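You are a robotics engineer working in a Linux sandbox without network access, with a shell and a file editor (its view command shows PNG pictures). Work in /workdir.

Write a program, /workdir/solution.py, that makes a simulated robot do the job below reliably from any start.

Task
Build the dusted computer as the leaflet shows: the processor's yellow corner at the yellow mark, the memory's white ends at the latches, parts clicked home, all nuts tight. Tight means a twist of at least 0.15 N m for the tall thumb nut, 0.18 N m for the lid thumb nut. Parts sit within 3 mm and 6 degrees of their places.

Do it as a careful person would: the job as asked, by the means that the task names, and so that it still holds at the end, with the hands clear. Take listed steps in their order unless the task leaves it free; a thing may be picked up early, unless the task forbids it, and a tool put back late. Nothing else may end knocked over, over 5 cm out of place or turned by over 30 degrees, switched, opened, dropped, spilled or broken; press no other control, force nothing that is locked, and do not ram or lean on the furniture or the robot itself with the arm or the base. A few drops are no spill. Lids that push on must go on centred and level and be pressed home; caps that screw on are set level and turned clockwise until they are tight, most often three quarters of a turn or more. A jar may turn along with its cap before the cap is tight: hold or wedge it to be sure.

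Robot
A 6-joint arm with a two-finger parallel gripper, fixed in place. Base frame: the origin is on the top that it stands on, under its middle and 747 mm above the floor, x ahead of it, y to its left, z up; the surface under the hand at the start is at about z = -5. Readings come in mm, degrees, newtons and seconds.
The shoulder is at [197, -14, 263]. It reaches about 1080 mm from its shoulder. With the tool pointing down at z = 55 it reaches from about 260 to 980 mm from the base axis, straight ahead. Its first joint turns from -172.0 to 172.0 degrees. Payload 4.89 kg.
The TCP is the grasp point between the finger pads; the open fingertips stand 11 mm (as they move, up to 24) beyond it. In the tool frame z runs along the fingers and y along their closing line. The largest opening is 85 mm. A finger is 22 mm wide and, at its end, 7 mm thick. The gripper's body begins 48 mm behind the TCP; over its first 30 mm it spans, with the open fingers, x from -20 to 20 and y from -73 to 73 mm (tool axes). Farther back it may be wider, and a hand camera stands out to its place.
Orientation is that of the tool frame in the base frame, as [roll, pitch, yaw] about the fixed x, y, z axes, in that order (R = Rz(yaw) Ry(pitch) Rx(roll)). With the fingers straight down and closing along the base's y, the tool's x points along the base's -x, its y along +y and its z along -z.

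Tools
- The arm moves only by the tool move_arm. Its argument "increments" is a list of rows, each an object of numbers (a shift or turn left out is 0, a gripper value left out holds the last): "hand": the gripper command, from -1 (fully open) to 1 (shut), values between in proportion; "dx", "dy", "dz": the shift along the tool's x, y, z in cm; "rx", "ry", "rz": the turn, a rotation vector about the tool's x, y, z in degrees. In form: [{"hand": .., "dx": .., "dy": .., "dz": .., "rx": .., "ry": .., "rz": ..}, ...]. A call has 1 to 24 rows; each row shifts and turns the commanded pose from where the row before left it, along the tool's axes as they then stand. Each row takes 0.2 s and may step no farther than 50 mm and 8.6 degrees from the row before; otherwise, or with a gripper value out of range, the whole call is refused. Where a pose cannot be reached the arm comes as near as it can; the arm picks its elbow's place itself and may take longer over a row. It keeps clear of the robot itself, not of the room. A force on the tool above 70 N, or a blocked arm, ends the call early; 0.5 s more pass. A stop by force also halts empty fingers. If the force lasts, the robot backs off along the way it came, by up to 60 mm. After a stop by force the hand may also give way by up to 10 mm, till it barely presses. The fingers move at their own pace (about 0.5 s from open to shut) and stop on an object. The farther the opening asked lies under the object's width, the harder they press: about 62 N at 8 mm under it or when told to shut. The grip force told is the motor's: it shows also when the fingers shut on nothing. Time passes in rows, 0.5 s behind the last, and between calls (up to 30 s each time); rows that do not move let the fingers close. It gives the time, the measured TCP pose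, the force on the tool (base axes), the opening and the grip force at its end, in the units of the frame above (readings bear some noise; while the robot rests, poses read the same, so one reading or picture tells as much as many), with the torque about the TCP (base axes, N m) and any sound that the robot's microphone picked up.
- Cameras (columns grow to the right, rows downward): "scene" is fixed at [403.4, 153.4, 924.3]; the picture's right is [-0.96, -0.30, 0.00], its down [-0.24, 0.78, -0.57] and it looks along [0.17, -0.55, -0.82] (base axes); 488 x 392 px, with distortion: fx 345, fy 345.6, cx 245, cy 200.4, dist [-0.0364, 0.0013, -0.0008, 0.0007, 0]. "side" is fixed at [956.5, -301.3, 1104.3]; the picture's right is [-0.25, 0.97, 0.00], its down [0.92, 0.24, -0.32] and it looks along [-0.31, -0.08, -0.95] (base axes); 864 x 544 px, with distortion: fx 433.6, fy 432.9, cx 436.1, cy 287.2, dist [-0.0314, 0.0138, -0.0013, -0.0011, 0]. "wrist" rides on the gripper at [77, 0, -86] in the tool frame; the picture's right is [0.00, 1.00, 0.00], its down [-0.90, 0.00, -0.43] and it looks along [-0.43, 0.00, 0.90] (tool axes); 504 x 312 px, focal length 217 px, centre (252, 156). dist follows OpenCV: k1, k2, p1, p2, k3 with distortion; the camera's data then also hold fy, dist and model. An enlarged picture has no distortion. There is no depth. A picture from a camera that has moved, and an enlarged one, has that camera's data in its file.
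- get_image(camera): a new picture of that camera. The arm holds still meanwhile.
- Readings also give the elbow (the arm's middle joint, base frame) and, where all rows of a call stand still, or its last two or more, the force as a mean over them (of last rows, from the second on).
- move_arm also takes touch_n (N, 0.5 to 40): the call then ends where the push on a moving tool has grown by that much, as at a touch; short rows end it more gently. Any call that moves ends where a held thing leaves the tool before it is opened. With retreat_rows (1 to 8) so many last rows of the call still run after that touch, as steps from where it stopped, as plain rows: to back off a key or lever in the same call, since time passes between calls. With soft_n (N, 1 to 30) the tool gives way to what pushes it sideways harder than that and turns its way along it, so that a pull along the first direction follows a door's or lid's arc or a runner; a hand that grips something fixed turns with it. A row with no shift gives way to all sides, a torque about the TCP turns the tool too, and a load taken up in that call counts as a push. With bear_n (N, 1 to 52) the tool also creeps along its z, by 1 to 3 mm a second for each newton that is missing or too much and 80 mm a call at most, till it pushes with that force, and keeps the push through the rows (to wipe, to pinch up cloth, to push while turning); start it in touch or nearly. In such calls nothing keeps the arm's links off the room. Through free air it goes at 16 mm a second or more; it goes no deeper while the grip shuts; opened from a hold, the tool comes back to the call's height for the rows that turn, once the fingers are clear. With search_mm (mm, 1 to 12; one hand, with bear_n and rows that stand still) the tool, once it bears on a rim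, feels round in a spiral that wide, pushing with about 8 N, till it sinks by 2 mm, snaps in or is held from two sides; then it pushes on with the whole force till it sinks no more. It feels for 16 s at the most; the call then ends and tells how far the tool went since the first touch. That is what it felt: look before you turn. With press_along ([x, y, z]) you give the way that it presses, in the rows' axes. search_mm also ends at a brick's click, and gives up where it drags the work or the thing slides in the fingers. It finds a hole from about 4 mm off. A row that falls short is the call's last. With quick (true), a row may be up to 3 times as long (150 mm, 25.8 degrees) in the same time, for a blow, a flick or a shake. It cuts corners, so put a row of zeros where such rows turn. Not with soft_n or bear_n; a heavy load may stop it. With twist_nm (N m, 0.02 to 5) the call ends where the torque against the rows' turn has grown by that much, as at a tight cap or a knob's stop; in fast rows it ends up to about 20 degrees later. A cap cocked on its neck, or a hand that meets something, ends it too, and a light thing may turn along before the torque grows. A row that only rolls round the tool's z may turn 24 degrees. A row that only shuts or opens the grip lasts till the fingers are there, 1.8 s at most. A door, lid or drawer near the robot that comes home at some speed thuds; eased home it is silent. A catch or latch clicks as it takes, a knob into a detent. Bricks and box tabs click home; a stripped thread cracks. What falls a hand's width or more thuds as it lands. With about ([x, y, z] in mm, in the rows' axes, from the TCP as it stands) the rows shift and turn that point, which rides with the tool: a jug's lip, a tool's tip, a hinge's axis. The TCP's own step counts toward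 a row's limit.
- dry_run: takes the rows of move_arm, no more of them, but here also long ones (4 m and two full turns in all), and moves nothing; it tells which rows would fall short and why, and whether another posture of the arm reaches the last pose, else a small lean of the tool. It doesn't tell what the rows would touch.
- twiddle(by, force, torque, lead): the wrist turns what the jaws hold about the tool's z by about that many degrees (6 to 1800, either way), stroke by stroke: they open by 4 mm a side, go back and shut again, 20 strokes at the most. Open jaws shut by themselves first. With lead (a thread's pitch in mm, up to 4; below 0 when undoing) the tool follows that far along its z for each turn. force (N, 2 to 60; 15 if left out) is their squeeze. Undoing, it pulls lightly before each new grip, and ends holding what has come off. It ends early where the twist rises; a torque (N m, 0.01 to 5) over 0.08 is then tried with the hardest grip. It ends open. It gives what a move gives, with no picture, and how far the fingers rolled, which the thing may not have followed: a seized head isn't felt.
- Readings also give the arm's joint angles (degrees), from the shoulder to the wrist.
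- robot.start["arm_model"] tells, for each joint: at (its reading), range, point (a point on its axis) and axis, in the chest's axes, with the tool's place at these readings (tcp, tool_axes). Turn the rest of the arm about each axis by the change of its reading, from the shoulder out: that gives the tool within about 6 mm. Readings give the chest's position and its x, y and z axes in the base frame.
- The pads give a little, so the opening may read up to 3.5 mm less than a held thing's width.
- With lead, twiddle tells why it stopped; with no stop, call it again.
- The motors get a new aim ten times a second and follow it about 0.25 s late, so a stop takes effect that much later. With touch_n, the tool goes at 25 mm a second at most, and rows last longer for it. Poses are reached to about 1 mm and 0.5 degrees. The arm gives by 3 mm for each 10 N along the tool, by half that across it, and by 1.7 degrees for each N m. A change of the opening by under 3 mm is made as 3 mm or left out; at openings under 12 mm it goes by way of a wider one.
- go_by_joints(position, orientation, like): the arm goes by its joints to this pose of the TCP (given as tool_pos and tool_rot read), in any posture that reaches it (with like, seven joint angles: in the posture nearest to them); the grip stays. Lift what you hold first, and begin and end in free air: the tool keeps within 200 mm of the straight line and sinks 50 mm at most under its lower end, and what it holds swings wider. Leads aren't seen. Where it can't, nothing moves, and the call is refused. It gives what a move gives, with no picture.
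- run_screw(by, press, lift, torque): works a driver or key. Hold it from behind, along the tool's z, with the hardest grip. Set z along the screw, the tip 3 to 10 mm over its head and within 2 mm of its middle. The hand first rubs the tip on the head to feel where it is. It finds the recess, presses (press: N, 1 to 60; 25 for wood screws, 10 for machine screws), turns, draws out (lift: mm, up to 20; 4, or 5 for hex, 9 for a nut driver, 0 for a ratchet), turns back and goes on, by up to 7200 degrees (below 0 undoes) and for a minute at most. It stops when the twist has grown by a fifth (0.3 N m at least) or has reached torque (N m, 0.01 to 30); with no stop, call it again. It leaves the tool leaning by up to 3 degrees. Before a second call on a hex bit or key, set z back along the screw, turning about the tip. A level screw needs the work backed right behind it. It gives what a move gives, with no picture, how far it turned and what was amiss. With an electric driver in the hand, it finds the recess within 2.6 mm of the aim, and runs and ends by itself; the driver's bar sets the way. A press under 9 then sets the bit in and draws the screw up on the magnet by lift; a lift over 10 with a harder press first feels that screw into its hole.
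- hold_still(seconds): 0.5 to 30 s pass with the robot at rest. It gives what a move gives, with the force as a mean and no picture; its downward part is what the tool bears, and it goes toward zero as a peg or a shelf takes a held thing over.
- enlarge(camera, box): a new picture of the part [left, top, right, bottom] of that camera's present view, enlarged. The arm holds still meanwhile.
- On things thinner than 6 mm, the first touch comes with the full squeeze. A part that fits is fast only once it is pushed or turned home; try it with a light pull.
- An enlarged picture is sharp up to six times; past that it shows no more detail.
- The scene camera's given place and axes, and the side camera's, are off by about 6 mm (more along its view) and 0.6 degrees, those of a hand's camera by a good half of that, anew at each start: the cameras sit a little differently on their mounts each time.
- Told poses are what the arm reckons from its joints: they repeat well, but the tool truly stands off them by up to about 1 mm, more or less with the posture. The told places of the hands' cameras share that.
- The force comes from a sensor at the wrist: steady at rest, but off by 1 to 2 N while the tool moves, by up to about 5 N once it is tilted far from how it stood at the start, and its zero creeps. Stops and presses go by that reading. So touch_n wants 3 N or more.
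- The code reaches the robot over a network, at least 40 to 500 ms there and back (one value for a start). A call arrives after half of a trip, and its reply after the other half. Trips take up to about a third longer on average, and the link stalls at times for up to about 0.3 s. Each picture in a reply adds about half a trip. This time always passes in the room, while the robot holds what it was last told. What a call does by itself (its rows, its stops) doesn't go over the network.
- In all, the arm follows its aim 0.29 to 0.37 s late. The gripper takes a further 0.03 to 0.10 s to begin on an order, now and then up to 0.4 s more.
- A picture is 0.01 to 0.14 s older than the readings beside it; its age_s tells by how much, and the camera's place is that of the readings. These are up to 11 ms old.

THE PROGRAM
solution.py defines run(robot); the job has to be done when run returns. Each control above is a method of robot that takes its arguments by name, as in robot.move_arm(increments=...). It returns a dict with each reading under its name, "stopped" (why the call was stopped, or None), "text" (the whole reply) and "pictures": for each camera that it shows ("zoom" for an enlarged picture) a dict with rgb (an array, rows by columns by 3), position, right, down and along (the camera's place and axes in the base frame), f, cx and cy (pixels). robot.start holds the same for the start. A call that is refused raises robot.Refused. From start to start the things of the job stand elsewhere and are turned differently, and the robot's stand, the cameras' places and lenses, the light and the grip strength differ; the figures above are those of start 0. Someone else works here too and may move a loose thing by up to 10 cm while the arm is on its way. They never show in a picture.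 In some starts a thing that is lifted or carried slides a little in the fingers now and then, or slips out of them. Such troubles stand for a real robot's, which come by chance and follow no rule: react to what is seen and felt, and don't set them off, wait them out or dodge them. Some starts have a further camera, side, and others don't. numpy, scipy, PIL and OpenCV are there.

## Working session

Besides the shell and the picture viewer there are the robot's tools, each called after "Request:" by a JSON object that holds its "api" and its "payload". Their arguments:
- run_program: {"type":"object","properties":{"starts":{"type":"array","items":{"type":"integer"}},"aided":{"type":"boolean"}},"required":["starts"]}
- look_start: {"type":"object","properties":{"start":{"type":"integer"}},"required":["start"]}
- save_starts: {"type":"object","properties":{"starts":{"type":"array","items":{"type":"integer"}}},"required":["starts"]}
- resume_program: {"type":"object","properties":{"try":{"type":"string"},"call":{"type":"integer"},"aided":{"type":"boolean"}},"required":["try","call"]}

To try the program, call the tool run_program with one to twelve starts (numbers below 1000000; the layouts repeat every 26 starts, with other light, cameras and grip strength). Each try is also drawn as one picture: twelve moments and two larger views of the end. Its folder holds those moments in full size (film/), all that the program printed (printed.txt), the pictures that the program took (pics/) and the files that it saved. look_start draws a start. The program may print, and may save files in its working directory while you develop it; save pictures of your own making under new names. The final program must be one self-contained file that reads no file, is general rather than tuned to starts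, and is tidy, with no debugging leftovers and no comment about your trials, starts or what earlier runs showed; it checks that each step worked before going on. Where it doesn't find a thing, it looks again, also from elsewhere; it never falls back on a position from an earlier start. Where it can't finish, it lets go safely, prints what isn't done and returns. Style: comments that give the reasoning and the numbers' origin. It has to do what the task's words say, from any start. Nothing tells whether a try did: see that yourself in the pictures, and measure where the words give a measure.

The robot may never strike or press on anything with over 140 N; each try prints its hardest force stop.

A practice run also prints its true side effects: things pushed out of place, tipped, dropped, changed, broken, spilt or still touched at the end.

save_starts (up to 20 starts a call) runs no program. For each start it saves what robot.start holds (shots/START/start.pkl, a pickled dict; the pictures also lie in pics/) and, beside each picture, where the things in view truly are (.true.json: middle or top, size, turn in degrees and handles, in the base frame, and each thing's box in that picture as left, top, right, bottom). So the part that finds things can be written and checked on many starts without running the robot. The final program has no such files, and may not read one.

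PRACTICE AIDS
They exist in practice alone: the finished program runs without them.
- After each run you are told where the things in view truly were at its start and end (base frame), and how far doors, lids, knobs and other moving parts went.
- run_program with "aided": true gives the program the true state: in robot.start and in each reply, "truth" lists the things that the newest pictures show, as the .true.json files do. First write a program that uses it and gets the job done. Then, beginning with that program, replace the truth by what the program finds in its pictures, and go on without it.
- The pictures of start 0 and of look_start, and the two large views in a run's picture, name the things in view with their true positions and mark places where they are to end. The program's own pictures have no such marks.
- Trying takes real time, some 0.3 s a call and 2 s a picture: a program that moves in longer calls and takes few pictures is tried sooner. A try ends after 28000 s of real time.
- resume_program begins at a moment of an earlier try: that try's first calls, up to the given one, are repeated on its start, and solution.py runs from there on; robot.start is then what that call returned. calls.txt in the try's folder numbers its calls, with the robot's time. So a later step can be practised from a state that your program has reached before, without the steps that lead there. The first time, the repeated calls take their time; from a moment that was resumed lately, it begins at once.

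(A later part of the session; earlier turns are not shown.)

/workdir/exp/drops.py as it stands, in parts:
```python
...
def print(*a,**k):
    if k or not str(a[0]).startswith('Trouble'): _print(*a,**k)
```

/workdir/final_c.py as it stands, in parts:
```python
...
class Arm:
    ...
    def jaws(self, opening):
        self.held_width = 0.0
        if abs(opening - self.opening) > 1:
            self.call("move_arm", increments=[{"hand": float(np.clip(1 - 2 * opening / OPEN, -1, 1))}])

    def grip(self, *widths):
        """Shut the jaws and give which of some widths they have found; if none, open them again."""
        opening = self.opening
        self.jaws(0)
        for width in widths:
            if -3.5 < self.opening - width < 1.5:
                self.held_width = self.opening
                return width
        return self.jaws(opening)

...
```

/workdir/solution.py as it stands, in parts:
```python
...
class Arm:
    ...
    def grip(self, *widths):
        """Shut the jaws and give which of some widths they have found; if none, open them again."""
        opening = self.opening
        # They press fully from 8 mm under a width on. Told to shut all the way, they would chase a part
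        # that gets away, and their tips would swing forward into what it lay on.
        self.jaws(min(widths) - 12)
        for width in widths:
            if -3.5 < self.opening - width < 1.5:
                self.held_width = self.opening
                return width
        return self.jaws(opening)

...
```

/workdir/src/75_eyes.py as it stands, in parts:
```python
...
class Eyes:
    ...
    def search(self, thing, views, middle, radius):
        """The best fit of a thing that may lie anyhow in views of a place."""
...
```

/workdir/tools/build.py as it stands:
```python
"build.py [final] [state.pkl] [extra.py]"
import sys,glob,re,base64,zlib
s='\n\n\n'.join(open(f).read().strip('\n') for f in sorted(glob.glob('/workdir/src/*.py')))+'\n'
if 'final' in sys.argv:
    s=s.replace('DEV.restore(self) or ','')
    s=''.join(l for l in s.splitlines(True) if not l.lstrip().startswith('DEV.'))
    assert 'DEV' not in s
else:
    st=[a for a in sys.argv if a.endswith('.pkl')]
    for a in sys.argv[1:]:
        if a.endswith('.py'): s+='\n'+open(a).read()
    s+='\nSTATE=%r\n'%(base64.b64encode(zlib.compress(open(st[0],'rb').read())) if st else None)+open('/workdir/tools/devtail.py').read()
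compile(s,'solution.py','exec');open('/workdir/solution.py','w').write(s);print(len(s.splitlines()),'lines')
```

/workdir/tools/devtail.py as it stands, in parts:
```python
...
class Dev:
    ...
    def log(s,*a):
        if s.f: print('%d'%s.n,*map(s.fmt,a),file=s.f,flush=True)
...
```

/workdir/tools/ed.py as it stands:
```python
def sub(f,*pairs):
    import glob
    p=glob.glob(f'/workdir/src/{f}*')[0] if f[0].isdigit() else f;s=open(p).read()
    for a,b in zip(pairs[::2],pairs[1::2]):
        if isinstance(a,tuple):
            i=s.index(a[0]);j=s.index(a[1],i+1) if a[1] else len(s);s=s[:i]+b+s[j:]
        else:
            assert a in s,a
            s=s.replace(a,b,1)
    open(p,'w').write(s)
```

Request:
{"api": "run_program", "payload": {"starts": [216,214,218,219,220,221], "aided": true}}

```text
start 216: the program ran to its end; ended at 1943 s after 1226 calls; force stops 0; side effects: none; picture: runs/050_start216/film.png
truly, at the start (base frame, mm): computer frame middle [261.0, 362.0, 42.0], turned 101.0 degrees; processor middle [187.0, 795.0, 18.0], turned 85.0 degrees; heat sink middle [458.0, 277.0, 6.0], turned 95.0 degrees; window lid middle [392.0, 40.0, 4.0], turned -111.0 degrees; tall thumb nut middle [443.0, 477.0, 1.0], turned -10.0 degrees; tall thumb nut middle [408.0, 587.0, 1.0], turned 27.0 degrees; cooling fan middle [474.0, 402.0, -3.0], turned 127.0 degrees; memory stick middle [212.0, 599.0, 10.0], turned 85.0 degrees; memory stick middle [215.0, 639.0, 10.0], turned 85.0 degrees; network card middle [222.0, 734.0, 18.0], turned -5.0 degrees; power module middle [121.0, 790.0, -4.0], turned 140.0 degrees; solid state drive middle [219.0, 683.0, 28.0], turned 85.0 degrees; lid thumb nut middle [370.0, 732.0, -2.0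], turned -177.0 degrees; lid thumb nut middle [370.0, 790.0, -2.0], turned -55.0 degrees; leaflet middle [-17.0, 450.0, 123.0], turned 95.0 degrees; parts holder middle [220.0, 703.0, 3.0], turned 85.0 degrees
truly, at the end (base frame, mm): computer frame middle [262.0, 362.0, 42.0], turned 99.0 degrees; processor middle [251.0, 320.0, 14.0], turned 99.0 degrees; heat sink middle [251.0, 319.0, 31.0], turned 99.0 degrees; window lid middle [262.0, 362.0, 94.0], turned -80.0 degrees; tall thumb nut middle [294.0, 327.0, 38.0], turned 138.0 degrees; tall thumb nut middle [207.0, 312.0, 37.0], turned 46.0 degrees; cooling fan middle [251.0, 319.0, 47.0], turned 99.0 degrees; memory stick middle [247.0, 378.0, 25.0], turned 99.0 degrees; memory stick middle [243.0, 404.0, 25.0], turned 99.0 degrees; network card middle [341.0, 314.0, 33.0], turned 99.0 degrees; power module middle [333.0, 396.0, 26.0], turned -81.0 degrees; solid state drive middle [247.0, 455.0, 38.0], turned 99.0 degrees; lid thumb nut middle [154.0, 466.0, 92.0], turned 113.0 degrees; lid thumb nut middle [371.0, 258.0, 92.0], turned -148.0 degrees
Trouble with the heat sink: the heat sink was not where it should be.
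Trouble with the power module: it slipped out of the fingers.
Trouble with the lid nut: it slipped out of the fingers.
Trouble with the lid nut: it slipped out of the fingers.
The computer is built.

start 214: the program ran to its end; ended at 2144 s after 1322 calls; force stops 0; side effects: none; picture: runs/050_start214/film.png
truly, at the start (base frame, mm): computer frame middle [769.0, -189.0, 52.0], turned -174.0 degrees; processor middle [401.0, -277.0, 27.0], turned -171.0 degrees; heat sink middle [991.0, 36.0, 15.0], turned 152.0 degrees; window lid middle [1052.0, -151.0, 14.0], turned -174.0 degrees; tall thumb nut middle [594.0, 34.0, 10.0], turned -47.0 degrees; tall thumb nut middle [529.0, -74.0, 10.0], turned -20.0 degrees; cooling fan middle [752.0, 49.0, 7.0], turned 102.0 degrees; memory stick middle [586.0, -206.0, 20.0], turned -171.0 degrees; memory stick middle [547.0, -212.0, 20.0], turned -171.0 degrees; network card middle [453.0, -228.0, 28.0], turned 99.0 degrees; power module middle [473.0, -325.0, 5.0], turned -153.0 degrees; solid state drive middle [503.0, -219.0, 38.0], turned -171.0 degrees; lid thumb nut middle [362.0, -82.0, 7.0], turned 131.0 degrees; lid thumb nut middle [413.0, -24.0, 7.0], turned 174.0 degrees
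truly, at the end (base frame, mm): computer frame middle [768.0, -188.0, 52.0], turned -174.0 degrees; processor middle [810.0, -201.0, 23.0], turned -174.0 degrees; heat sink middle [811.0, -202.0, 41.0], turned -174.0 degrees; window lid middle [769.0, -188.0, 104.0], turned -174.0 degrees; tall thumb nut middle [815.0, -245.0, 46.0], turned -141.0 degrees; tall thumb nut middle [805.0, -158.0, 47.0], turned -69.0 degrees; cooling fan middle [811.0, -203.0, 56.0], turned 96.0 degrees; memory stick middle [752.0, -202.0, 35.0], turned -174.0 degrees; memory stick middle [726.0, -205.0, 35.0], turned -174.0 degrees; network card middle [820.0, -112.0, 43.0], turned -174.0 degrees; power module middle [738.0, -116.0, 36.0], turned -173.0 degrees; solid state drive middle [675.0, -198.0, 47.0], turned -174.0 degrees; lid thumb nut middle [659.0, -291.0, 101.0], turned 42.0 degrees; lid thumb nut middle [878.0, -85.0, 101.0], turned 72.0 degrees; leaflet middle [877.0, -437.0, 132.0], turned -178.0 degrees
Trouble with the processor: it slipped out of the fingers.
Trouble with the heat sink: the heat sink was not where it should be.
The computer is built.

start 218: the program ran to its end; ended at 1493 s after 1270 calls; force stops 1, the hardest at 70 N; side effects: none; picture: runs/050_start218/film.png
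truly, at the start (base frame, mm): computer frame middle [771.0, -91.0, 51.0], turned -97.0 degrees; processor middle [383.0, -112.0, 26.0], turned -178.0 degrees; heat sink middle [1080.0, 62.0, 14.0], turned -69.0 degrees; window lid middle [1088.0, -98.0, 13.0], turned 180.0 degrees; tall thumb nut middle [597.0, 65.0, 9.0], turned 10.0 degrees; tall thumb nut middle [625.0, 113.0, 9.0], turned -5.0 degrees; cooling fan middle [837.0, 115.0, 6.0], turned -76.0 degrees; memory stick middle [575.0, -65.0, 19.0], turned -178.0 degrees; memory stick middle [535.0, -66.0, 19.0], turned -178.0 degrees; network card middle [440.0, -70.0, 27.0], turned 92.0 degrees; power module middle [296.0, -179.0, 4.0], turned 64.0 degrees; solid state drive middle [491.0, -68.0, 37.0], turned -178.0 degrees; lid thumb nut middle [508.0, 128.0, 6.0], turned -109.0 degrees; lid thumb nut middle [319.0, 75.0, 6.0], turned -38.0 degrees; parts holder middle [471.0, -69.0, 11.0], turned -178.0 degrees; leaflet middle [650.0, -391.0, 131.0], turned 177.0 degrees
truly, at the end (base frame, mm): computer frame middle [770.0, -91.0, 51.0], turned -97.0 degrees; processor middle [792.0, -53.0, 22.0], turned -97.0 degrees; heat sink middle [792.0, -53.0, 39.0], turned 83.0 degrees; window lid middle [770.0, -90.0, 103.0], turned 83.0 degrees; tall thumb nut middle [836.0, -58.0, 45.0], turned -95.0 degrees; tall thumb nut middle [748.0, -48.0, 46.0], turned 45.0 degrees; cooling fan middle [792.0, -53.0, 55.0], turned -97.0 degrees; memory stick middle [779.0, -110.0, 34.0], turned -97.0 degrees; memory stick middle [776.0, -136.0, 34.0], turned -97.0 degrees; network card middle [707.0, -23.0, 42.0], turned -97.0 degrees; power module middle [692.0, -104.0, 35.0], turned 83.0 degrees; solid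 state drive middle [758.0, -184.0, 46.0], turned -97.0 degrees; lid thumb nut middle [845.0, -221.0, 100.0], turned 158.0 degrees; lid thumb nut middle [694.0, 39.0, 100.0], turned -114.0 degrees; parts holder middle [470.0, -69.0, 11.0], turned -178.0 degrees; leaflet middle [650.0, -391.0, 131.0], turned 177.0 degrees
Trouble with the tall nut: it slipped out of the fingers.
The computer is built.

start 219: the program ran to its end; ended at 1606 s after 1212 calls; force stops 0; side effects: none; picture: runs/050_start219/film.png
truly, at the start (base frame, mm): computer frame middle [605.0, -449.0, 51.0], turned -138.0 degrees; processor middle [281.0, -221.0, 26.0], turned 128.0 degrees; heat sink middle [915.0, -510.0, 14.0], turned -126.0 degrees; window lid middle [815.0, -717.0, 13.0], turned 137.0 degrees; tall thumb nut middle [598.0, -223.0, 9.0], turned -73.0 degrees; tall thumb nut middle [541.0, -145.0, 9.0], turned -2.0 degrees; cooling fan middle [671.0, -257.0, 6.0], turned -137.0 degrees; memory stick middle [433.0, -349.0, 19.0], turned 128.0 degrees; memory stick middle [408.0, -317.0, 19.0], turned 128.0 degrees; network card middle [349.0, -243.0, 27.0], turned 38.0 degrees; power module middle [427.0, 36.0, 4.0], turned -169.0 degrees; solid state drive middle [381.0, -283.0, 37.0], turned 128.0 degrees; lid thumb nut middle [475.0, -112.0, 6.0], turned 100.0 degrees; lid thumb nut middle [450.0, -55.0, 6.0], turned -92.0 degrees; parts holder middle [369.0, -267.0, 11.0], turned 128.0 degrees
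truly, at the end (base frame, mm): computer frame middle [603.0, -449.0, 51.0], turned -138.0 degrees; processor middle [646.0, -435.0, 22.0], turned -138.0 degrees; heat sink middle [646.0, -436.0, 40.0], turned -139.0 degrees; window lid middle [603.0, -449.0, 103.0], turned -138.0 degrees; tall thumb nut middle [616.0, -403.0, 46.0], turned 177.0 degrees; tall thumb nut middle [675.0, -468.0, 45.0], turned 121.0 degrees; cooling fan middle [646.0, -436.0, 55.0], turned 131.0 degrees; memory stick middle [598.0, -470.0, 34.0], turned -138.0 degrees; memory stick middle [579.0, -487.0, 34.0], turned -138.0 degrees; network card middle [601.0, -356.0, 42.0], turned -138.0 degrees; power module middle [537.0, -408.0, 35.0], turned -138.0 degrees; solid state drive middle [534.0, -512.0, 46.0], turned 42.0 degrees; lid thumb nut middle [576.0, -596.0, 100.0], turned 108.0 degrees; lid thumb nut middle [631.0, -301.0, 100.0], turned -176.0 degrees; parts holder middle [368.0, -266.0, 11.0], turned 128.0 degrees
The computer is built.

start 220: the program ran to its end; ended at 1698 s after 1125 calls; force stops 0; side effects: none; picture: runs/050_start220/film.png
truly, at the start (base frame, mm): computer frame middle [677.0, -322.0, 46.0], turned 171.0 degrees; processor middle [280.0, -300.0, 21.0], turned 164.0 degrees; heat sink middle [697.0, -142.0, 9.0], turned -77.0 degrees; window lid middle [1007.0, -278.0, 8.0], turned 150.0 degrees; tall thumb nut middle [575.0, -117.0, 4.0], turned 80.0 degrees; tall thumb nut middle [561.0, -63.0, 4.0], turned -176.0 degrees; cooling fan middle [819.0, -93.0, 1.0], turned -99.0 degrees; memory stick middle [477.0, -314.0, 14.0], turned 164.0 degrees; memory stick middle [439.0, -303.0, 14.0], turned 164.0 degrees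; network card middle [347.0, -277.0, 22.0], turned 74.0 degrees; power module middle [477.0, -93.0, -1.0], turned -61.0 degrees; solid state drive middle [396.0, -291.0, 32.0], turned 164.0 degrees; lid thumb nut middle [365.0, -38.0, 1.0], turned -81.0 degrees; lid thumb nut middle [399.0, -140.0, 1.0], turned 71.0 degrees
truly, at the end (base frame, mm): computer frame middle [676.0, -322.0, 46.0], turned 171.0 degrees; processor middle [713.0, -346.0, 17.0], turned 171.0 degrees; heat sink middle [713.0, -347.0, 35.0], turned -10.0 degrees; window lid middle [676.0, -322.0, 98.0], turned 171.0 degrees; tall thumb nut middle [706.0, -389.0, 41.0], turned -156.0 degrees; tall thumb nut middle [720.0, -302.0, 41.0], turned -40.0 degrees; cooling fan middle [713.0, -347.0, 50.0], turned -100.0 degrees; memory stick middle [657.0, -331.0, 29.0], turned 171.0 degrees; memory stick middle [631.0, -327.0, 29.0], turned 171.0 degrees; network card middle [747.0, -262.0, 37.0], turned 171.0 degrees; power module middle [666.0, -244.0, 30.0], turned -9.0 degrees; solid state drive middle [584.0, -307.0, 41.0], turned 171.0 degrees; lid thumb nut middle [809.0, -252.0, 95.0], turned -149.0 degrees; lid thumb nut middle [544.0, -392.0, 95.0], turned 1.0 degrees; leaflet middle [691.0, -603.0, 126.0], turned 175.0 degrees
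Trouble with the processor: it slipped out of the fingers.
Trouble with the memory stick: it slipped out of the fingers.
Trouble with the lid nut: it slipped out of the fingers.
The computer is built.

start 221: the program ran to its end; ended at 1656 s after 1257 calls; force stops 0; side effects: none; picture: runs/050_start221/film.png
truly, at the start (base frame, mm): computer frame middle [701.0, -133.0, 44.0], turned 93.0 degrees; processor middle [370.0, -237.0, 19.0], turned -178.0 degrees; heat sink middle [1015.0, 10.0, 7.0], turned -177.0 degrees; window lid middle [1057.0, -170.0, 6.0], turned 179.0 degrees; tall thumb nut middle [608.0, 42.0, 2.0], turned 69.0 degrees; tall thumb nut middle [524.0, -17.0, 2.0], turned 166.0 degrees; cooling fan middle [860.0, 12.0, -1.0], turned 172.0 degrees; memory stick middle [563.0, -191.0, 12.0], turned -178.0 degrees; memory stick middle [523.0, -192.0, 12.0], turned -178.0 degrees; network card middle [427.0, -196.0, 20.0], turned 92.0 degrees; power module middle [448.0, -335.0, -3.0], turned 106.0 degrees; solid state drive middle [479.0, -194.0, 30.0], turned -178.0 degrees; lid thumb nut middle [475.0, -77.0, -1.0], turned -173.0 degrees; lid thumb nut middle [472.0, -1.0, -1.0], turned -66.0 degrees; parts holder middle [459.0, -194.0, 4.0], turned -178.0 degrees; leaflet middle [718.0, -423.0, 124.0], turned -176.0 degrees
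truly, at the end (base frame, mm): computer frame middle [700.0, -133.0, 44.0], turned 92.0 degrees; processor middle [684.0, -174.0, 15.0], turned 92.0 degrees; heat sink middle [683.0, -174.0, 33.0], turned 92.0 degrees; window lid middle [699.0, -133.0, 96.0], turned 92.0 degrees; tall thumb nut middle [727.0, -172.0, 39.0], turned -42.0 degrees; tall thumb nut middle [639.0, -175.0, 38.0], turned -72.0 degrees; cooling fan middle [682.0, -174.0, 48.0], turned -178.0 degrees; memory stick middle [687.0, -115.0, 27.0], turned 93.0 degrees; memory stick middle [686.0, -89.0, 27.0], turned 92.0 degrees; network card middle [772.0, -190.0, 35.0], turned 93.0 degrees; power module middle [775.0, -108.0, 28.0], turned 92.0 degrees; solid state drive middle [696.0, -39.0, 39.0], turned -87.0 degrees; lid thumb nut middle [605.0, -17.0, 93.0], turned 164.0 degrees; lid thumb nut middle [795.0, -249.0, 93.0], turned -162.0 degrees; leaflet middle [718.0, -423.0, 124.0], turned -176.0 degrees; parts holder middle [456.0, -194.0, 4.0], turned -178.0 degrees
Trouble with the fan: the fan was not where it should be.
solution.py:2413: UserWarning: Gimbal lock detected. Setting third angle to zero since it is not possible to uniquely determine all angles.
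  DEV.log("way", _, self.grip.T, self.seat.T)
The computer is built.
```

```bash
cd /workdir; grep -B6 -A4 "passed its limit" runs/050_start218/log.txt | sed 's/stops so far.*at 70 N//' | cut -c1-200; grep "passed its limit" runs/050_start218/log.txt; python3 - <<'E'
import re,glob,numpy as np
for f in sorted(glob.glob('/workdir/runs/0[45][047]_start2*/log.txt')):
    L=open(f).read().split('\n');out=[];G=[]
    for i,l in enumerate(L):
        m=re.match(r'\d+ twist (-?[\d.]+)',l)
        if m:
            G.append(float(re.search(r' w [\d.]+ ([\d.]+)',L[i-1])[1]))
            if float(m[1])>=.45: out.append(m[1])
    print(f.split('/')[3],'grip %.0f'%np.median(G),'tight at',*out)
E
```

```text
520 refit tall nut <407.4 69.0 16.7|179.8 -78.1 -0.3> sup 0.42 505 merit 0.28 err [-25.47 -0.14 3.92] by [0.02 0.12 -0.04 -0.24 0.07 0.00]
521   . move_ 3 t453 <-118.3 -353.4 56.7|-179.8 13.2 -83.3> F [0.70 -0.80 -1.10] w 36.40 0.00
522   . move_ 3 t455 <-116.9 -353.2 56.6|179.9 13.0 -83.2> F [0.60 -0.70 -0.90] w 36.40 0.00
523   . move_ 3 t456 <-117.5 -352.8 56.2|179.9 13.0 -83.2> F [0.50 -0.80 -0.90] w 36.40 0.00
524   . move_ 7 touch_n=5 t458 <-117.4 -352.7 32.0|179.9 13.0 -83.2> F [0.80 -0.70 -1.00] w 36.40 0.10
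525   . move_ 3 t460 <-117.4 -352.7 31.8|179.9 13.0 -83.2> F [0.40 -0.70 -0.60] w 36.40 0.00
527   . move_ 1 t461 <-117.5 -353.3 32.1|179.9 12.8 -83.2> F [1.30 -1.50 -2.10] w 23.10 54.10  (the readings are from after the stop); the commanded pose is now the measured one
528   . move_ 5 touch_n=8 t462 <-121.6 -318.3 29.8|0.4 -78.0 96.4> F [0.90 -0.90 -2.10] w 23.10 1.00 
529   . move_ 24 t468 <171.0 -380.5 145.3|-0.0 0.0 -52.7> F [0.60 -1.40 -4.40] w 23.10 1.40 
530   . move_ 2 t469 <188.1 -380.0 69.9|0.0 0.1 -53.1> F [1.40 -1.40 -3.80] w 23.10 1.40 
535 refit tall nut <369.2 -230.8 68.1|0.0 -0.2 -150.1> sup 0.60 125 merit 0.54 err [-0.77 0.23 -1.42] by [0.04 0.22 -0.00 -0.00 0.00 -0.07]
527   . move_ 1 t461 <-117.5 -353.3 32.1|179.9 12.8 -83.2> F [1.30 -1.50 -2.10] w 23.10 54.10 stops so far: 1, the hardest at 70 N stopped in row 1: the force on the tool passed its limit at 70 N (the readings are from after the stop); the commanded pose is now the measured one
044_start200 grip 62 tight at 0.48 0.57 0.51 0.70 0.51 0.96
044_start201 grip 56 tight at 0.45 0.55 0.46 0.55 0.67 0.62
044_start202 grip 51 tight at 0.46 0.48 0.55 0.48 0.56 0.71
047_start211 grip 50 tight at 0.52 0.47 0.60 0.74 0.52 0.83
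047_start216 grip 67 tight at 0.45 0.50 0.45 0.49 0.62 0.57 0.56 0.74
050_start214 grip 56 tight at 0.49 0.50 0.62 0.50 0.53 0.73
050_start216 grip 61 tight at 0.45 0.55 0.46 0.58 0.78 0.45 0.86
050_start218 grip 56 tight at 0.55 0.45 0.52 0.47 0.53 0.50 0.68
050_start219 grip 52 tight at 0.47 0.48 0.66 0.56 0.71 0.78
050_start220 grip 54 tight at 0.45 0.47 0.63 0.51 0.50 0.78
050_start221 grip 63 tight at 0.56 0.46 0.72 0.54 0.50 0.78
```

```bash
cd /workdir && python3 - <<'E'
import re,glob,numpy as np,collections
for r in ('047_start216','050_start216','050_start221','050_start219'):
    D=collections.defaultdict(list)
    for l in open(f'/workdir/runs/{r}/log.txt'):
        m=re.search(r' w ([\d.]+) ([\d.]+)',l)
        if m and float(m[2])>20 and float(m[1])>1: D[round(float(m[1]))].append(float(m[2]))
    print(r,{k:round(np.median(v)) for k,v in sorted(D.items()) if len(v)>3})
for f in sorted(glob.glob('/workdir/runs/0[345]*/log.txt')):
    L=open(f).read().split('\n')
    for i,l in enumerate(L):
        if 'passed its limit' in l:
            n=next((x for x in L[i+1:] if '  . ' in x),'')
            print(f.split('/')[3],re.sub(r'<.*?>| stops so.*','',l)[:70],re.search(r'limit at (\d+)',l)[1],'->',re.findall(r' w [\d.]+ [\d.]+',n))
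E
```

```text
047_start216 {5: 64, 7: 66, 16: 67, 23: 67, 24: 67, 25: 67, 26: 67, 28: 67, 36: 67, 38: 66, 48: 66, 50: 67, 52: 66, 70: 66}
050_start216 {5: 64, 7: 66, 16: 67, 23: 60, 24: 62, 25: 67, 26: 57, 28: 67, 36: 67, 38: 67, 48: 67, 50: 67, 52: 67}
050_start221 {5: 64, 7: 66, 16: 67, 23: 63, 24: 67, 25: 67, 26: 60, 28: 67, 38: 66, 48: 67, 50: 67, 52: 67}
050_start219 {5: 53, 7: 56, 16: 56, 23: 52, 24: 55, 25: 56, 26: 50, 27: 52, 28: 56, 37: 56, 48: 56, 49: 56, 50: 56, 52: 56}
032_start120 620   . move_ 1 t695  F [-33.30 27.70 -13.30] w 69.60 0.10 the forearm 653 -> [' w 64.80 0.00']
038_start130 1327   . move_ 3 bear_n=15 t1577  F [0.10 -0.50 1.60] w 0.00 51.10 70 -> [' w 0.00 50.40']
038_start130 1328   . move_ 3 bear_n=15 t1578  F [-0.30 -0.50 2.70] w 0.00 50.40 70 -> [' w 0.00 50.40']
038_start130 1329   . move_ 3 bear_n=15 t1580  F [-1.10 -0.20 2.50] w 0.00 50.40 70 -> [' w 0.00 50.90']
039_start130 1429   . move_ 1 t1670  F [-0.80 -1.50 4.40] w 0.00 53.00 70 -> [' w 38.90 0.00']
041_start150 672   . move_ 5 bear_n=45 t771  F [-0.30 -0.70 2.00] w 4.80 49.80 hear 70 -> [' w 5.10 49.30']
047_start216 967   . move_ 1 t1508  F [-0.80 0.60 2.10] w 0.00 53.30 70 -> [' w 81.90 0.00']
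050_start218 527   . move_ 1 t461  F [1.30 -1.50 -2.10] w 23.10 54.10 70 -> [' w 23.10 1.00']
```

```bash
cd /workdir && python3 - <<'E'
exec(open('/workdir/tools/ed.py').read())
sub('60',('        # They press fully from 8 mm','        for width in widths'),'''        # They press fully from 12 mm under a width on, and a nut is 2 mm narrower across its flats. Shut all
        # the way, they would chase a part that gets away, and their tips would swing into what it lay on.
        self.jaws(min(widths) - 15)
        if self.stopped:  # a stop leaves them slack
            self.jaws(min(widths) - 15)
''')
E
python3 tools/build.py final && python3 tools/lint.py && cp solution.py final_d.py && diff final_c.py final_d.py
```

```text
2475 lines
unused attrs set()
triple blank 0
word 613 """How well each row of edge points runs along the picture's edges, blurred by so many mm."""
word 720 """Closed-form joint angles for the posture that the arm starts in (elbow up, wrist outward)."""
word 2316 # Fast while it runs freely, then by small steps with a reading after each.
1476c1476,1480
<         self.jaws(0)
---
>         # They press fully from 12 mm under a width on, and a nut is 2 mm narrower across its flats. Shut all
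>         # the way, they would chase a part that gets away, and their tips would swing into what it lay on.
>         self.jaws(min(widths) - 15)
>         if self.stopped:  # a stop leaves them slack
>             self.jaws(min(widths) - 15)
1570a1575,1579
>     def is_fast(self, part):
>         """Whether a part cannot move any more: it is snapped in or screwed on, or is under a nut or the lid."""
>         covers = [later for later in self.parts[self.parts.index(part) + 1:] if later.pitch or later is self.lid]
>         return part.built and (part.snaps or part.pitch or any(cover.built for cover in covers))
> 
1997c2006
<         loose = [part for part in bench.parts if not (part.built and (part.snaps or part.pitch))]
---
>         loose = [part for part in bench.parts if not bench.is_fast(part)]
```

Request:
{"api": "run_program", "payload": {"starts": [222,223,224,225,226,227]}}

```text
start 222: the program ran to its end; ended at 1812 s after 1332 calls; force stops 0; side effects: none; picture: runs/051_start222/film.png
truly, at the start (base frame, mm): computer frame middle [747.0, -304.0, 48.0], turned 170.0 degrees; processor middle [349.0, -266.0, 23.0], turned 176.0 degrees; heat sink middle [1067.0, -77.0, 11.0], turned -142.0 degrees; window lid middle [1064.0, -298.0, 10.0], turned -172.0 degrees; tall thumb nut middle [657.0, -123.0, 6.0], turned -75.0 degrees; tall thumb nut middle [521.0, -112.0, 6.0], turned -72.0 degrees; cooling fan middle [882.0, -72.0, 3.0], turned -42.0 degrees; memory stick middle [546.0, -239.0, 16.0], turned 176.0 degrees; memory stick middle [506.0, -237.0, 16.0], turned 176.0 degrees; network card middle [410.0, -230.0, 24.0], turned 86.0 degrees; power module middle [494.0, -378.0, 1.0], turned -125.0 degrees;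 solid state drive middle [462.0, -234.0, 34.0], turned 176.0 degrees; lid thumb nut middle [442.0, -100.0, 3.0], turned -47.0 degrees; lid thumb nut middle [380.0, -81.0, 3.0], turned -99.0 degrees; parts holder middle [442.0, -232.0, 8.0], turned 176.0 degrees
truly, at the end (base frame, mm): computer frame middle [746.0, -303.0, 48.0], turned 170.0 degrees; processor middle [783.0, -328.0, 19.0], turned 170.0 degrees; heat sink middle [783.0, -328.0, 37.0], turned 170.0 degrees; window lid middle [746.0, -304.0, 100.0], turned 170.0 degrees; tall thumb nut middle [790.0, -284.0, 43.0], turned -174.0 degrees; tall thumb nut middle [775.0, -371.0, 43.0], turned 23.0 degrees; cooling fan middle [783.0, -328.0, 52.0], turned -100.0 degrees; memory stick middle [726.0, -312.0, 31.0], turned 170.0 degrees; memory stick middle [701.0, -308.0, 31.0], turned 170.0 degrees; network card middle [817.0, -244.0, 39.0], turned 170.0 degrees; power module middle [737.0, -226.0, 32.0], turned 170.0 degrees; solid state drive middle [653.0, -287.0, 43.0], turned 170.0 degrees; lid thumb nut middle [879.0, -235.0, 97.0], turned -152.0 degrees; lid thumb nut middle [613.0, -372.0, 97.0], turned -150.0 degrees; leaflet middle [774.0, -561.0, 128.0], turned 177.0 degrees
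Trouble with the processor: the processor was not where it should be.
Trouble with the tall nut: it slipped out of the fingers.
Trouble with the tall nut: it slipped out of the fingers.
Trouble with the lid nut: it slipped out of the fingers.
The computer is built.

start 223: the program ran to its end; ended at 1621 s after 1532 calls; force stops 0; side effects: none; picture: runs/051_start223/film.png
truly, at the start (base frame, mm): computer frame middle [739.0, -209.0, 49.0], turned 90.0 degrees; processor middle [403.0, -377.0, 24.0], turned 179.0 degrees; heat sink middle [1089.0, -99.0, 12.0], turned 7.0 degrees; window lid middle [1054.0, -279.0, 11.0], turned 177.0 degrees; tall thumb nut middle [564.0, -115.0, 7.0], turned 108.0 degrees; tall thumb nut middle [511.0, -87.0, 7.0], turned 85.0 degrees; cooling fan middle [927.0, -86.0, 4.0], turned -44.0 degrees; memory stick middle [597.0, -341.0, 17.0], turned 179.0 degrees; memory stick middle [557.0, -340.0, 17.0], turned 179.0 degrees; network card middle [462.0, -339.0, 25.0], turned 89.0 degrees; power module middle [307.0, -354.0, 2.0], turned -44.0 degrees; solid state drive middle [513.0, -339.0, 35.0], turned 179.0 degrees; lid thumb nut middle [464.0, -150.0, 4.0], turned 152.0 degrees; lid thumb nut middle [414.0, -60.0, 4.0], turned 102.0 degrees; parts holder middle [493.0, -339.0, 9.0], turned 179.0 degrees
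truly, at the end (base frame, mm): computer frame middle [737.0, -209.0, 49.0], turned 90.0 degrees; processor middle [719.0, -249.0, 20.0], turned 89.0 degrees; heat sink middle [718.0, -249.0, 38.0], turned 89.0 degrees; window lid middle [737.0, -208.0, 101.0], turned 89.0 degrees; tall thumb nut middle [675.0, -248.0, 43.0], turned 62.0 degrees; tall thumb nut middle [763.0, -249.0, 45.0], turned -158.0 degrees; cooling fan middle [718.0, -249.0, 53.0], turned -91.0 degrees; memory stick middle [725.0, -191.0, 32.0], turned 90.0 degrees; memory stick middle [726.0, -165.0, 32.0], turned 90.0 degrees; network card middle [806.0, -269.0, 40.0], turned 90.0 degrees; power module middle [812.0, -187.0, 33.0], turned 90.0 degrees; solid state drive middle [738.0, -115.0, 44.0], turned -90.0 degrees; lid thumb nut middle [826.0, -329.0, 98.0], turned 46.0 degrees; lid thumb nut middle [648.0, -88.0, 98.0], turned 63.0 degrees; leaflet middle [769.0, -567.0, 129.0], turned 173.0 degrees; parts holder middle [493.0, -339.0, 9.0], turned 179.0 degrees
Trouble with the network card: it met something above its place.
Trouble with the network card: it met something above its place.
Trouble with the network card: the network card was not where it should be.
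The computer is built.

start 224: the program ran to its end; ended at 1449 s after 1143 calls; force stops 0; side effects: none; picture: runs/051_start224/film.png
truly, at the start (base frame, mm): computer frame middle [743.0, -289.0, 45.0], turned 168.0 degrees; processor middle [339.0, -282.0, 20.0], turned 176.0 degrees; heat sink middle [1071.0, -90.0, 8.0], turned -130.0 degrees; window lid middle [1062.0, -288.0, 7.0], turned 179.0 degrees; tall thumb nut middle [694.0, -55.0, 4.0], turned -159.0 degrees; tall thumb nut middle [633.0, -29.0, 4.0], turned 63.0 degrees; cooling fan middle [767.0, -54.0, 0.0], turned -21.0 degrees; memory stick middle [536.0, -255.0, 13.0], turned 176.0 degrees; memory stick middle [496.0, -252.0, 13.0], turned 176.0 degrees; network card middle [401.0, -246.0, 21.0], turned 86.0 degrees; power module middle [366.0, -361.0, -1.0], turned 75.0 degrees; solid state drive middle [452.0, -249.0, 31.0], turned 176.0 degrees; lid thumb nut middle [597.0, -96.0, 1.0], turned -7.0 degrees; lid thumb nut middle [466.0, -102.0, 1.0], turned 86.0 degrees
truly, at the end (base frame, mm): computer frame middle [743.0, -289.0, 45.0], turned 168.0 degrees; processor middle [779.0, -314.0, 16.0], turned 168.0 degrees; heat sink middle [779.0, -315.0, 34.0], turned 167.0 degrees; window lid middle [743.0, -289.0, 97.0], turned 168.0 degrees; tall thumb nut middle [769.0, -358.0, 40.0], turned -1.0 degrees; tall thumb nut middle [788.0, -271.0, 40.0], turned -85.0 degrees; cooling fan middle [779.0, -315.0, 50.0], turned -12.0 degrees; memory stick middle [723.0, -297.0, 28.0], turned 168.0 degrees; memory stick middle [698.0, -291.0, 28.0], turned 168.0 degrees; network card middle [816.0, -232.0, 36.0], turned 168.0 degrees; power module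 middle [737.0, -211.0, 29.0], turned 168.0 degrees; solid state drive middle [651.0, -269.0, 40.0], turned 168.0 degrees; lid thumb nut middle [879.0, -225.0, 95.0], turned -95.0 degrees; lid thumb nut middle [607.0, -352.0, 95.0], turned 2.0 degrees; leaflet middle [629.0, -545.0, 126.0], turned -179.0 degrees
Trouble with the heat sink: there is less room beside it than there seemed to be.
The computer is built.

start 225: the program ran to its end; ended at 1510 s after 1246 calls; force stops 0; side effects: none; picture: runs/051_start225/film.png
truly, at the start (base frame, mm): computer frame middle [721.0, -170.0, 46.0], turned 180.0 degrees; processor middle [330.0, -163.0, 21.0], turned 167.0 degrees; heat sink middle [1078.0, -11.0, 9.0], turned -139.0 degrees; window lid middle [1067.0, -190.0, 8.0], turned 176.0 degrees; tall thumb nut middle [552.0, 39.0, 4.0], turned 5.0 degrees; tall thumb nut middle [625.0, 1.0, 4.0], turned 84.0 degrees; cooling fan middle [911.0, 33.0, 1.0], turned 10.0 degrees; memory stick middle [528.0, -169.0, 14.0], turned 167.0 degrees; memory stick middle [489.0, -160.0, 14.0], turned 167.0 degrees; network card middle [396.0, -138.0, 22.0], turned 77.0 degrees; power module middle [452.0, 53.0, -1.0], turned 131.0 degrees; solid state drive middle [446.0, -150.0, 32.0], turned 167.0 degrees; lid thumb nut middle [361.0, 71.0, 1.0], turned 72.0 degrees; lid thumb nut middle [223.0, -72.0, -1.0], turned 73.0 degrees; parts holder middle [426.0, -145.0, 6.0], turned 167.0 degrees
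truly, at the end (base frame, mm): computer frame middle [720.0, -170.0, 46.0], turned -180.0 degrees; processor middle [760.0, -188.0, 17.0], turned -180.0 degrees; heat sink middle [760.0, -188.0, 34.0], turned 180.0 degrees; window lid middle [719.0, -170.0, 98.0], turned 180.0 degrees; tall thumb nut middle [760.0, -144.0, 41.0], turned -148.0 degrees; tall thumb nut middle [760.0, -232.0, 40.0], turned -120.0 degrees; cooling fan middle [760.0, -189.0, 50.0], turned 0.0 degrees; memory stick middle [702.0, -182.0, 29.0], turned -180.0 degrees; memory stick middle [676.0, -182.0, 29.0], turned 180.0 degrees; network card middle [780.0, -99.0, 37.0], turned -180.0 degrees; power module middle [698.0, -95.0, 30.0], turned 0.0 degrees; solid state drive middle [626.0, -170.0, 41.0], turned -180.0 degrees; lid thumb nut middle [600.0, -260.0, 95.0], turned -22.0 degrees; lid thumb nut middle [840.0, -79.0, 95.0], turned 93.0 degrees; leaflet middle [743.0, -471.0, 126.0], turned 172.0 degrees
Trouble with the memory stick: the memory stick was not where it should be.
Trouble with the power module: the power module was not where it should be.
The computer is built.

start 226: the program ran to its end; ended at 1179 s after 968 calls; force stops 0; side effects: none; picture: runs/051_start226/film.png
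truly, at the start (base frame, mm): computer frame middle [740.0, -278.0, 45.0], turned 177.0 degrees; processor middle [321.0, -389.0, 20.0], turned -175.0 degrees; heat sink middle [833.0, -94.0, 8.0], turned -80.0 degrees; window lid middle [1038.0, -333.0, 7.0], turned 172.0 degrees; tall thumb nut middle [577.0, -128.0, 3.0], turned 8.0 degrees; tall thumb nut middle [499.0, -170.0, 3.0], turned 26.0 degrees; cooling fan middle [652.0, -103.0, 0.0], turned -26.0 degrees; memory stick middle [510.0, -331.0, 13.0], turned -175.0 degrees; memory stick middle [470.0, -334.0, 13.0], turned -175.0 degrees; network card middle [375.0, -343.0, 21.0], turned 95.0 degrees; power module middle [406.0, -191.0, -2.0], turned 120.0 degrees; solid state drive middle [427.0, -339.0, 31.0], turned -175.0 degrees; lid thumb nut middle [454.0, -102.0, 0.0], turned -115.0 degrees; lid thumb nut middle [292.0, -207.0, 0.0], turned -5.0 degrees
truly, at the end (base frame, mm): computer frame middle [740.0, -278.0, 45.0], turned 178.0 degrees; processor middle [780.0, -298.0, 16.0], turned 178.0 degrees; heat sink middle [779.0, -298.0, 33.0], turned 177.0 degrees; window lid middle [740.0, -279.0, 97.0], turned 178.0 degrees; tall thumb nut middle [778.0, -342.0, 39.0], turned -144.0 degrees; tall thumb nut middle [781.0, -254.0, 40.0], turned -145.0 degrees; cooling fan middle [779.0, -298.0, 49.0], turned -3.0 degrees; memory stick middle [722.0, -290.0, 28.0], turned 178.0 degrees; memory stick middle [696.0, -289.0, 28.0], turned 178.0 degrees; network card middle [803.0, -211.0, 36.0], turned 178.0 degrees; power module middle [721.0, -203.0, 29.0], turned 178.0 degrees; solid state drive middle [646.0, -275.0, 40.0], turned 178.0 degrees; lid thumb nut middle [864.0, -193.0, 94.0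], turned 146.0 degrees; lid thumb nut middle [617.0, -364.0, 94.0], turned -84.0 degrees; leaflet middle [779.0, -579.0, 125.0], turned -175.0 degrees
The computer is built.

start 227: the program ran to its end; ended at 1496 s after 919 calls; force stops 0; side effects: none; picture: runs/051_start227/film.png
truly, at the start (base frame, mm): computer frame middle [748.0, -277.0, 52.0], turned -89.0 degrees; processor middle [403.0, -355.0, 27.0], turned 179.0 degrees; heat sink middle [818.0, -63.0, 15.0], turned -35.0 degrees; window lid middle [1050.0, -292.0, 14.0], turned -4.0 degrees; tall thumb nut middle [457.0, -169.0, 11.0], turned 81.0 degrees; tall thumb nut middle [529.0, -187.0, 11.0], turned -28.0 degrees; cooling fan middle [970.0, -100.0, 7.0], turned -136.0 degrees; memory stick middle [597.0, -318.0, 20.0], turned 179.0 degrees; memory stick middle [557.0, -317.0, 20.0], turned 179.0 degrees; network card middle [462.0, -316.0, 28.0], turned 89.0 degrees; power module middle [629.0, -82.0, 6.0], turned -120.0 degrees; solid state drive middle [513.0, -317.0, 38.0], turned 179.0 degrees; lid thumb nut middle [400.0, -159.0, 8.0], turned 81.0 degrees; lid thumb nut middle [381.0, -84.0, 8.0], turned -176.0 degrees
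truly, at the end (base frame, mm): computer frame middle [747.0, -277.0, 52.0], turned -88.0 degrees; processor middle [764.0, -237.0, 23.0], turned -88.0 degrees; heat sink middle [764.0, -236.0, 41.0], turned -88.0 degrees; window lid middle [746.0, -276.0, 104.0], turned -88.0 degrees; tall thumb nut middle [808.0, -235.0, 47.0], turned -170.0 degrees; tall thumb nut middle [720.0, -238.0, 48.0], turned -80.0 degrees; cooling fan middle [764.0, -236.0, 57.0], turned -178.0 degrees; memory stick middle [759.0, -294.0, 35.0], turned -89.0 degrees; memory stick middle [760.0, -320.0, 35.0], turned -88.0 degrees; network card middle [675.0, -219.0, 43.0], turned -88.0 degrees; power module middle [672.0, -301.0, 36.0], turned 92.0 degrees; solid state drive middle [750.0, -371.0, 47.0], turned -88.0 degrees; lid thumb nut middle [653.0, -160.0, 101.0], turned 33.0 degrees; lid thumb nut middle [840.0, -394.0, 101.0], turned 67.0 degrees; parts holder middle [491.0, -316.0, 13.0], turned 179.0 degrees
The computer is built.
```

```bash
cd /workdir && cmp solution.py final_d.py && echo same
```

```text
same
```

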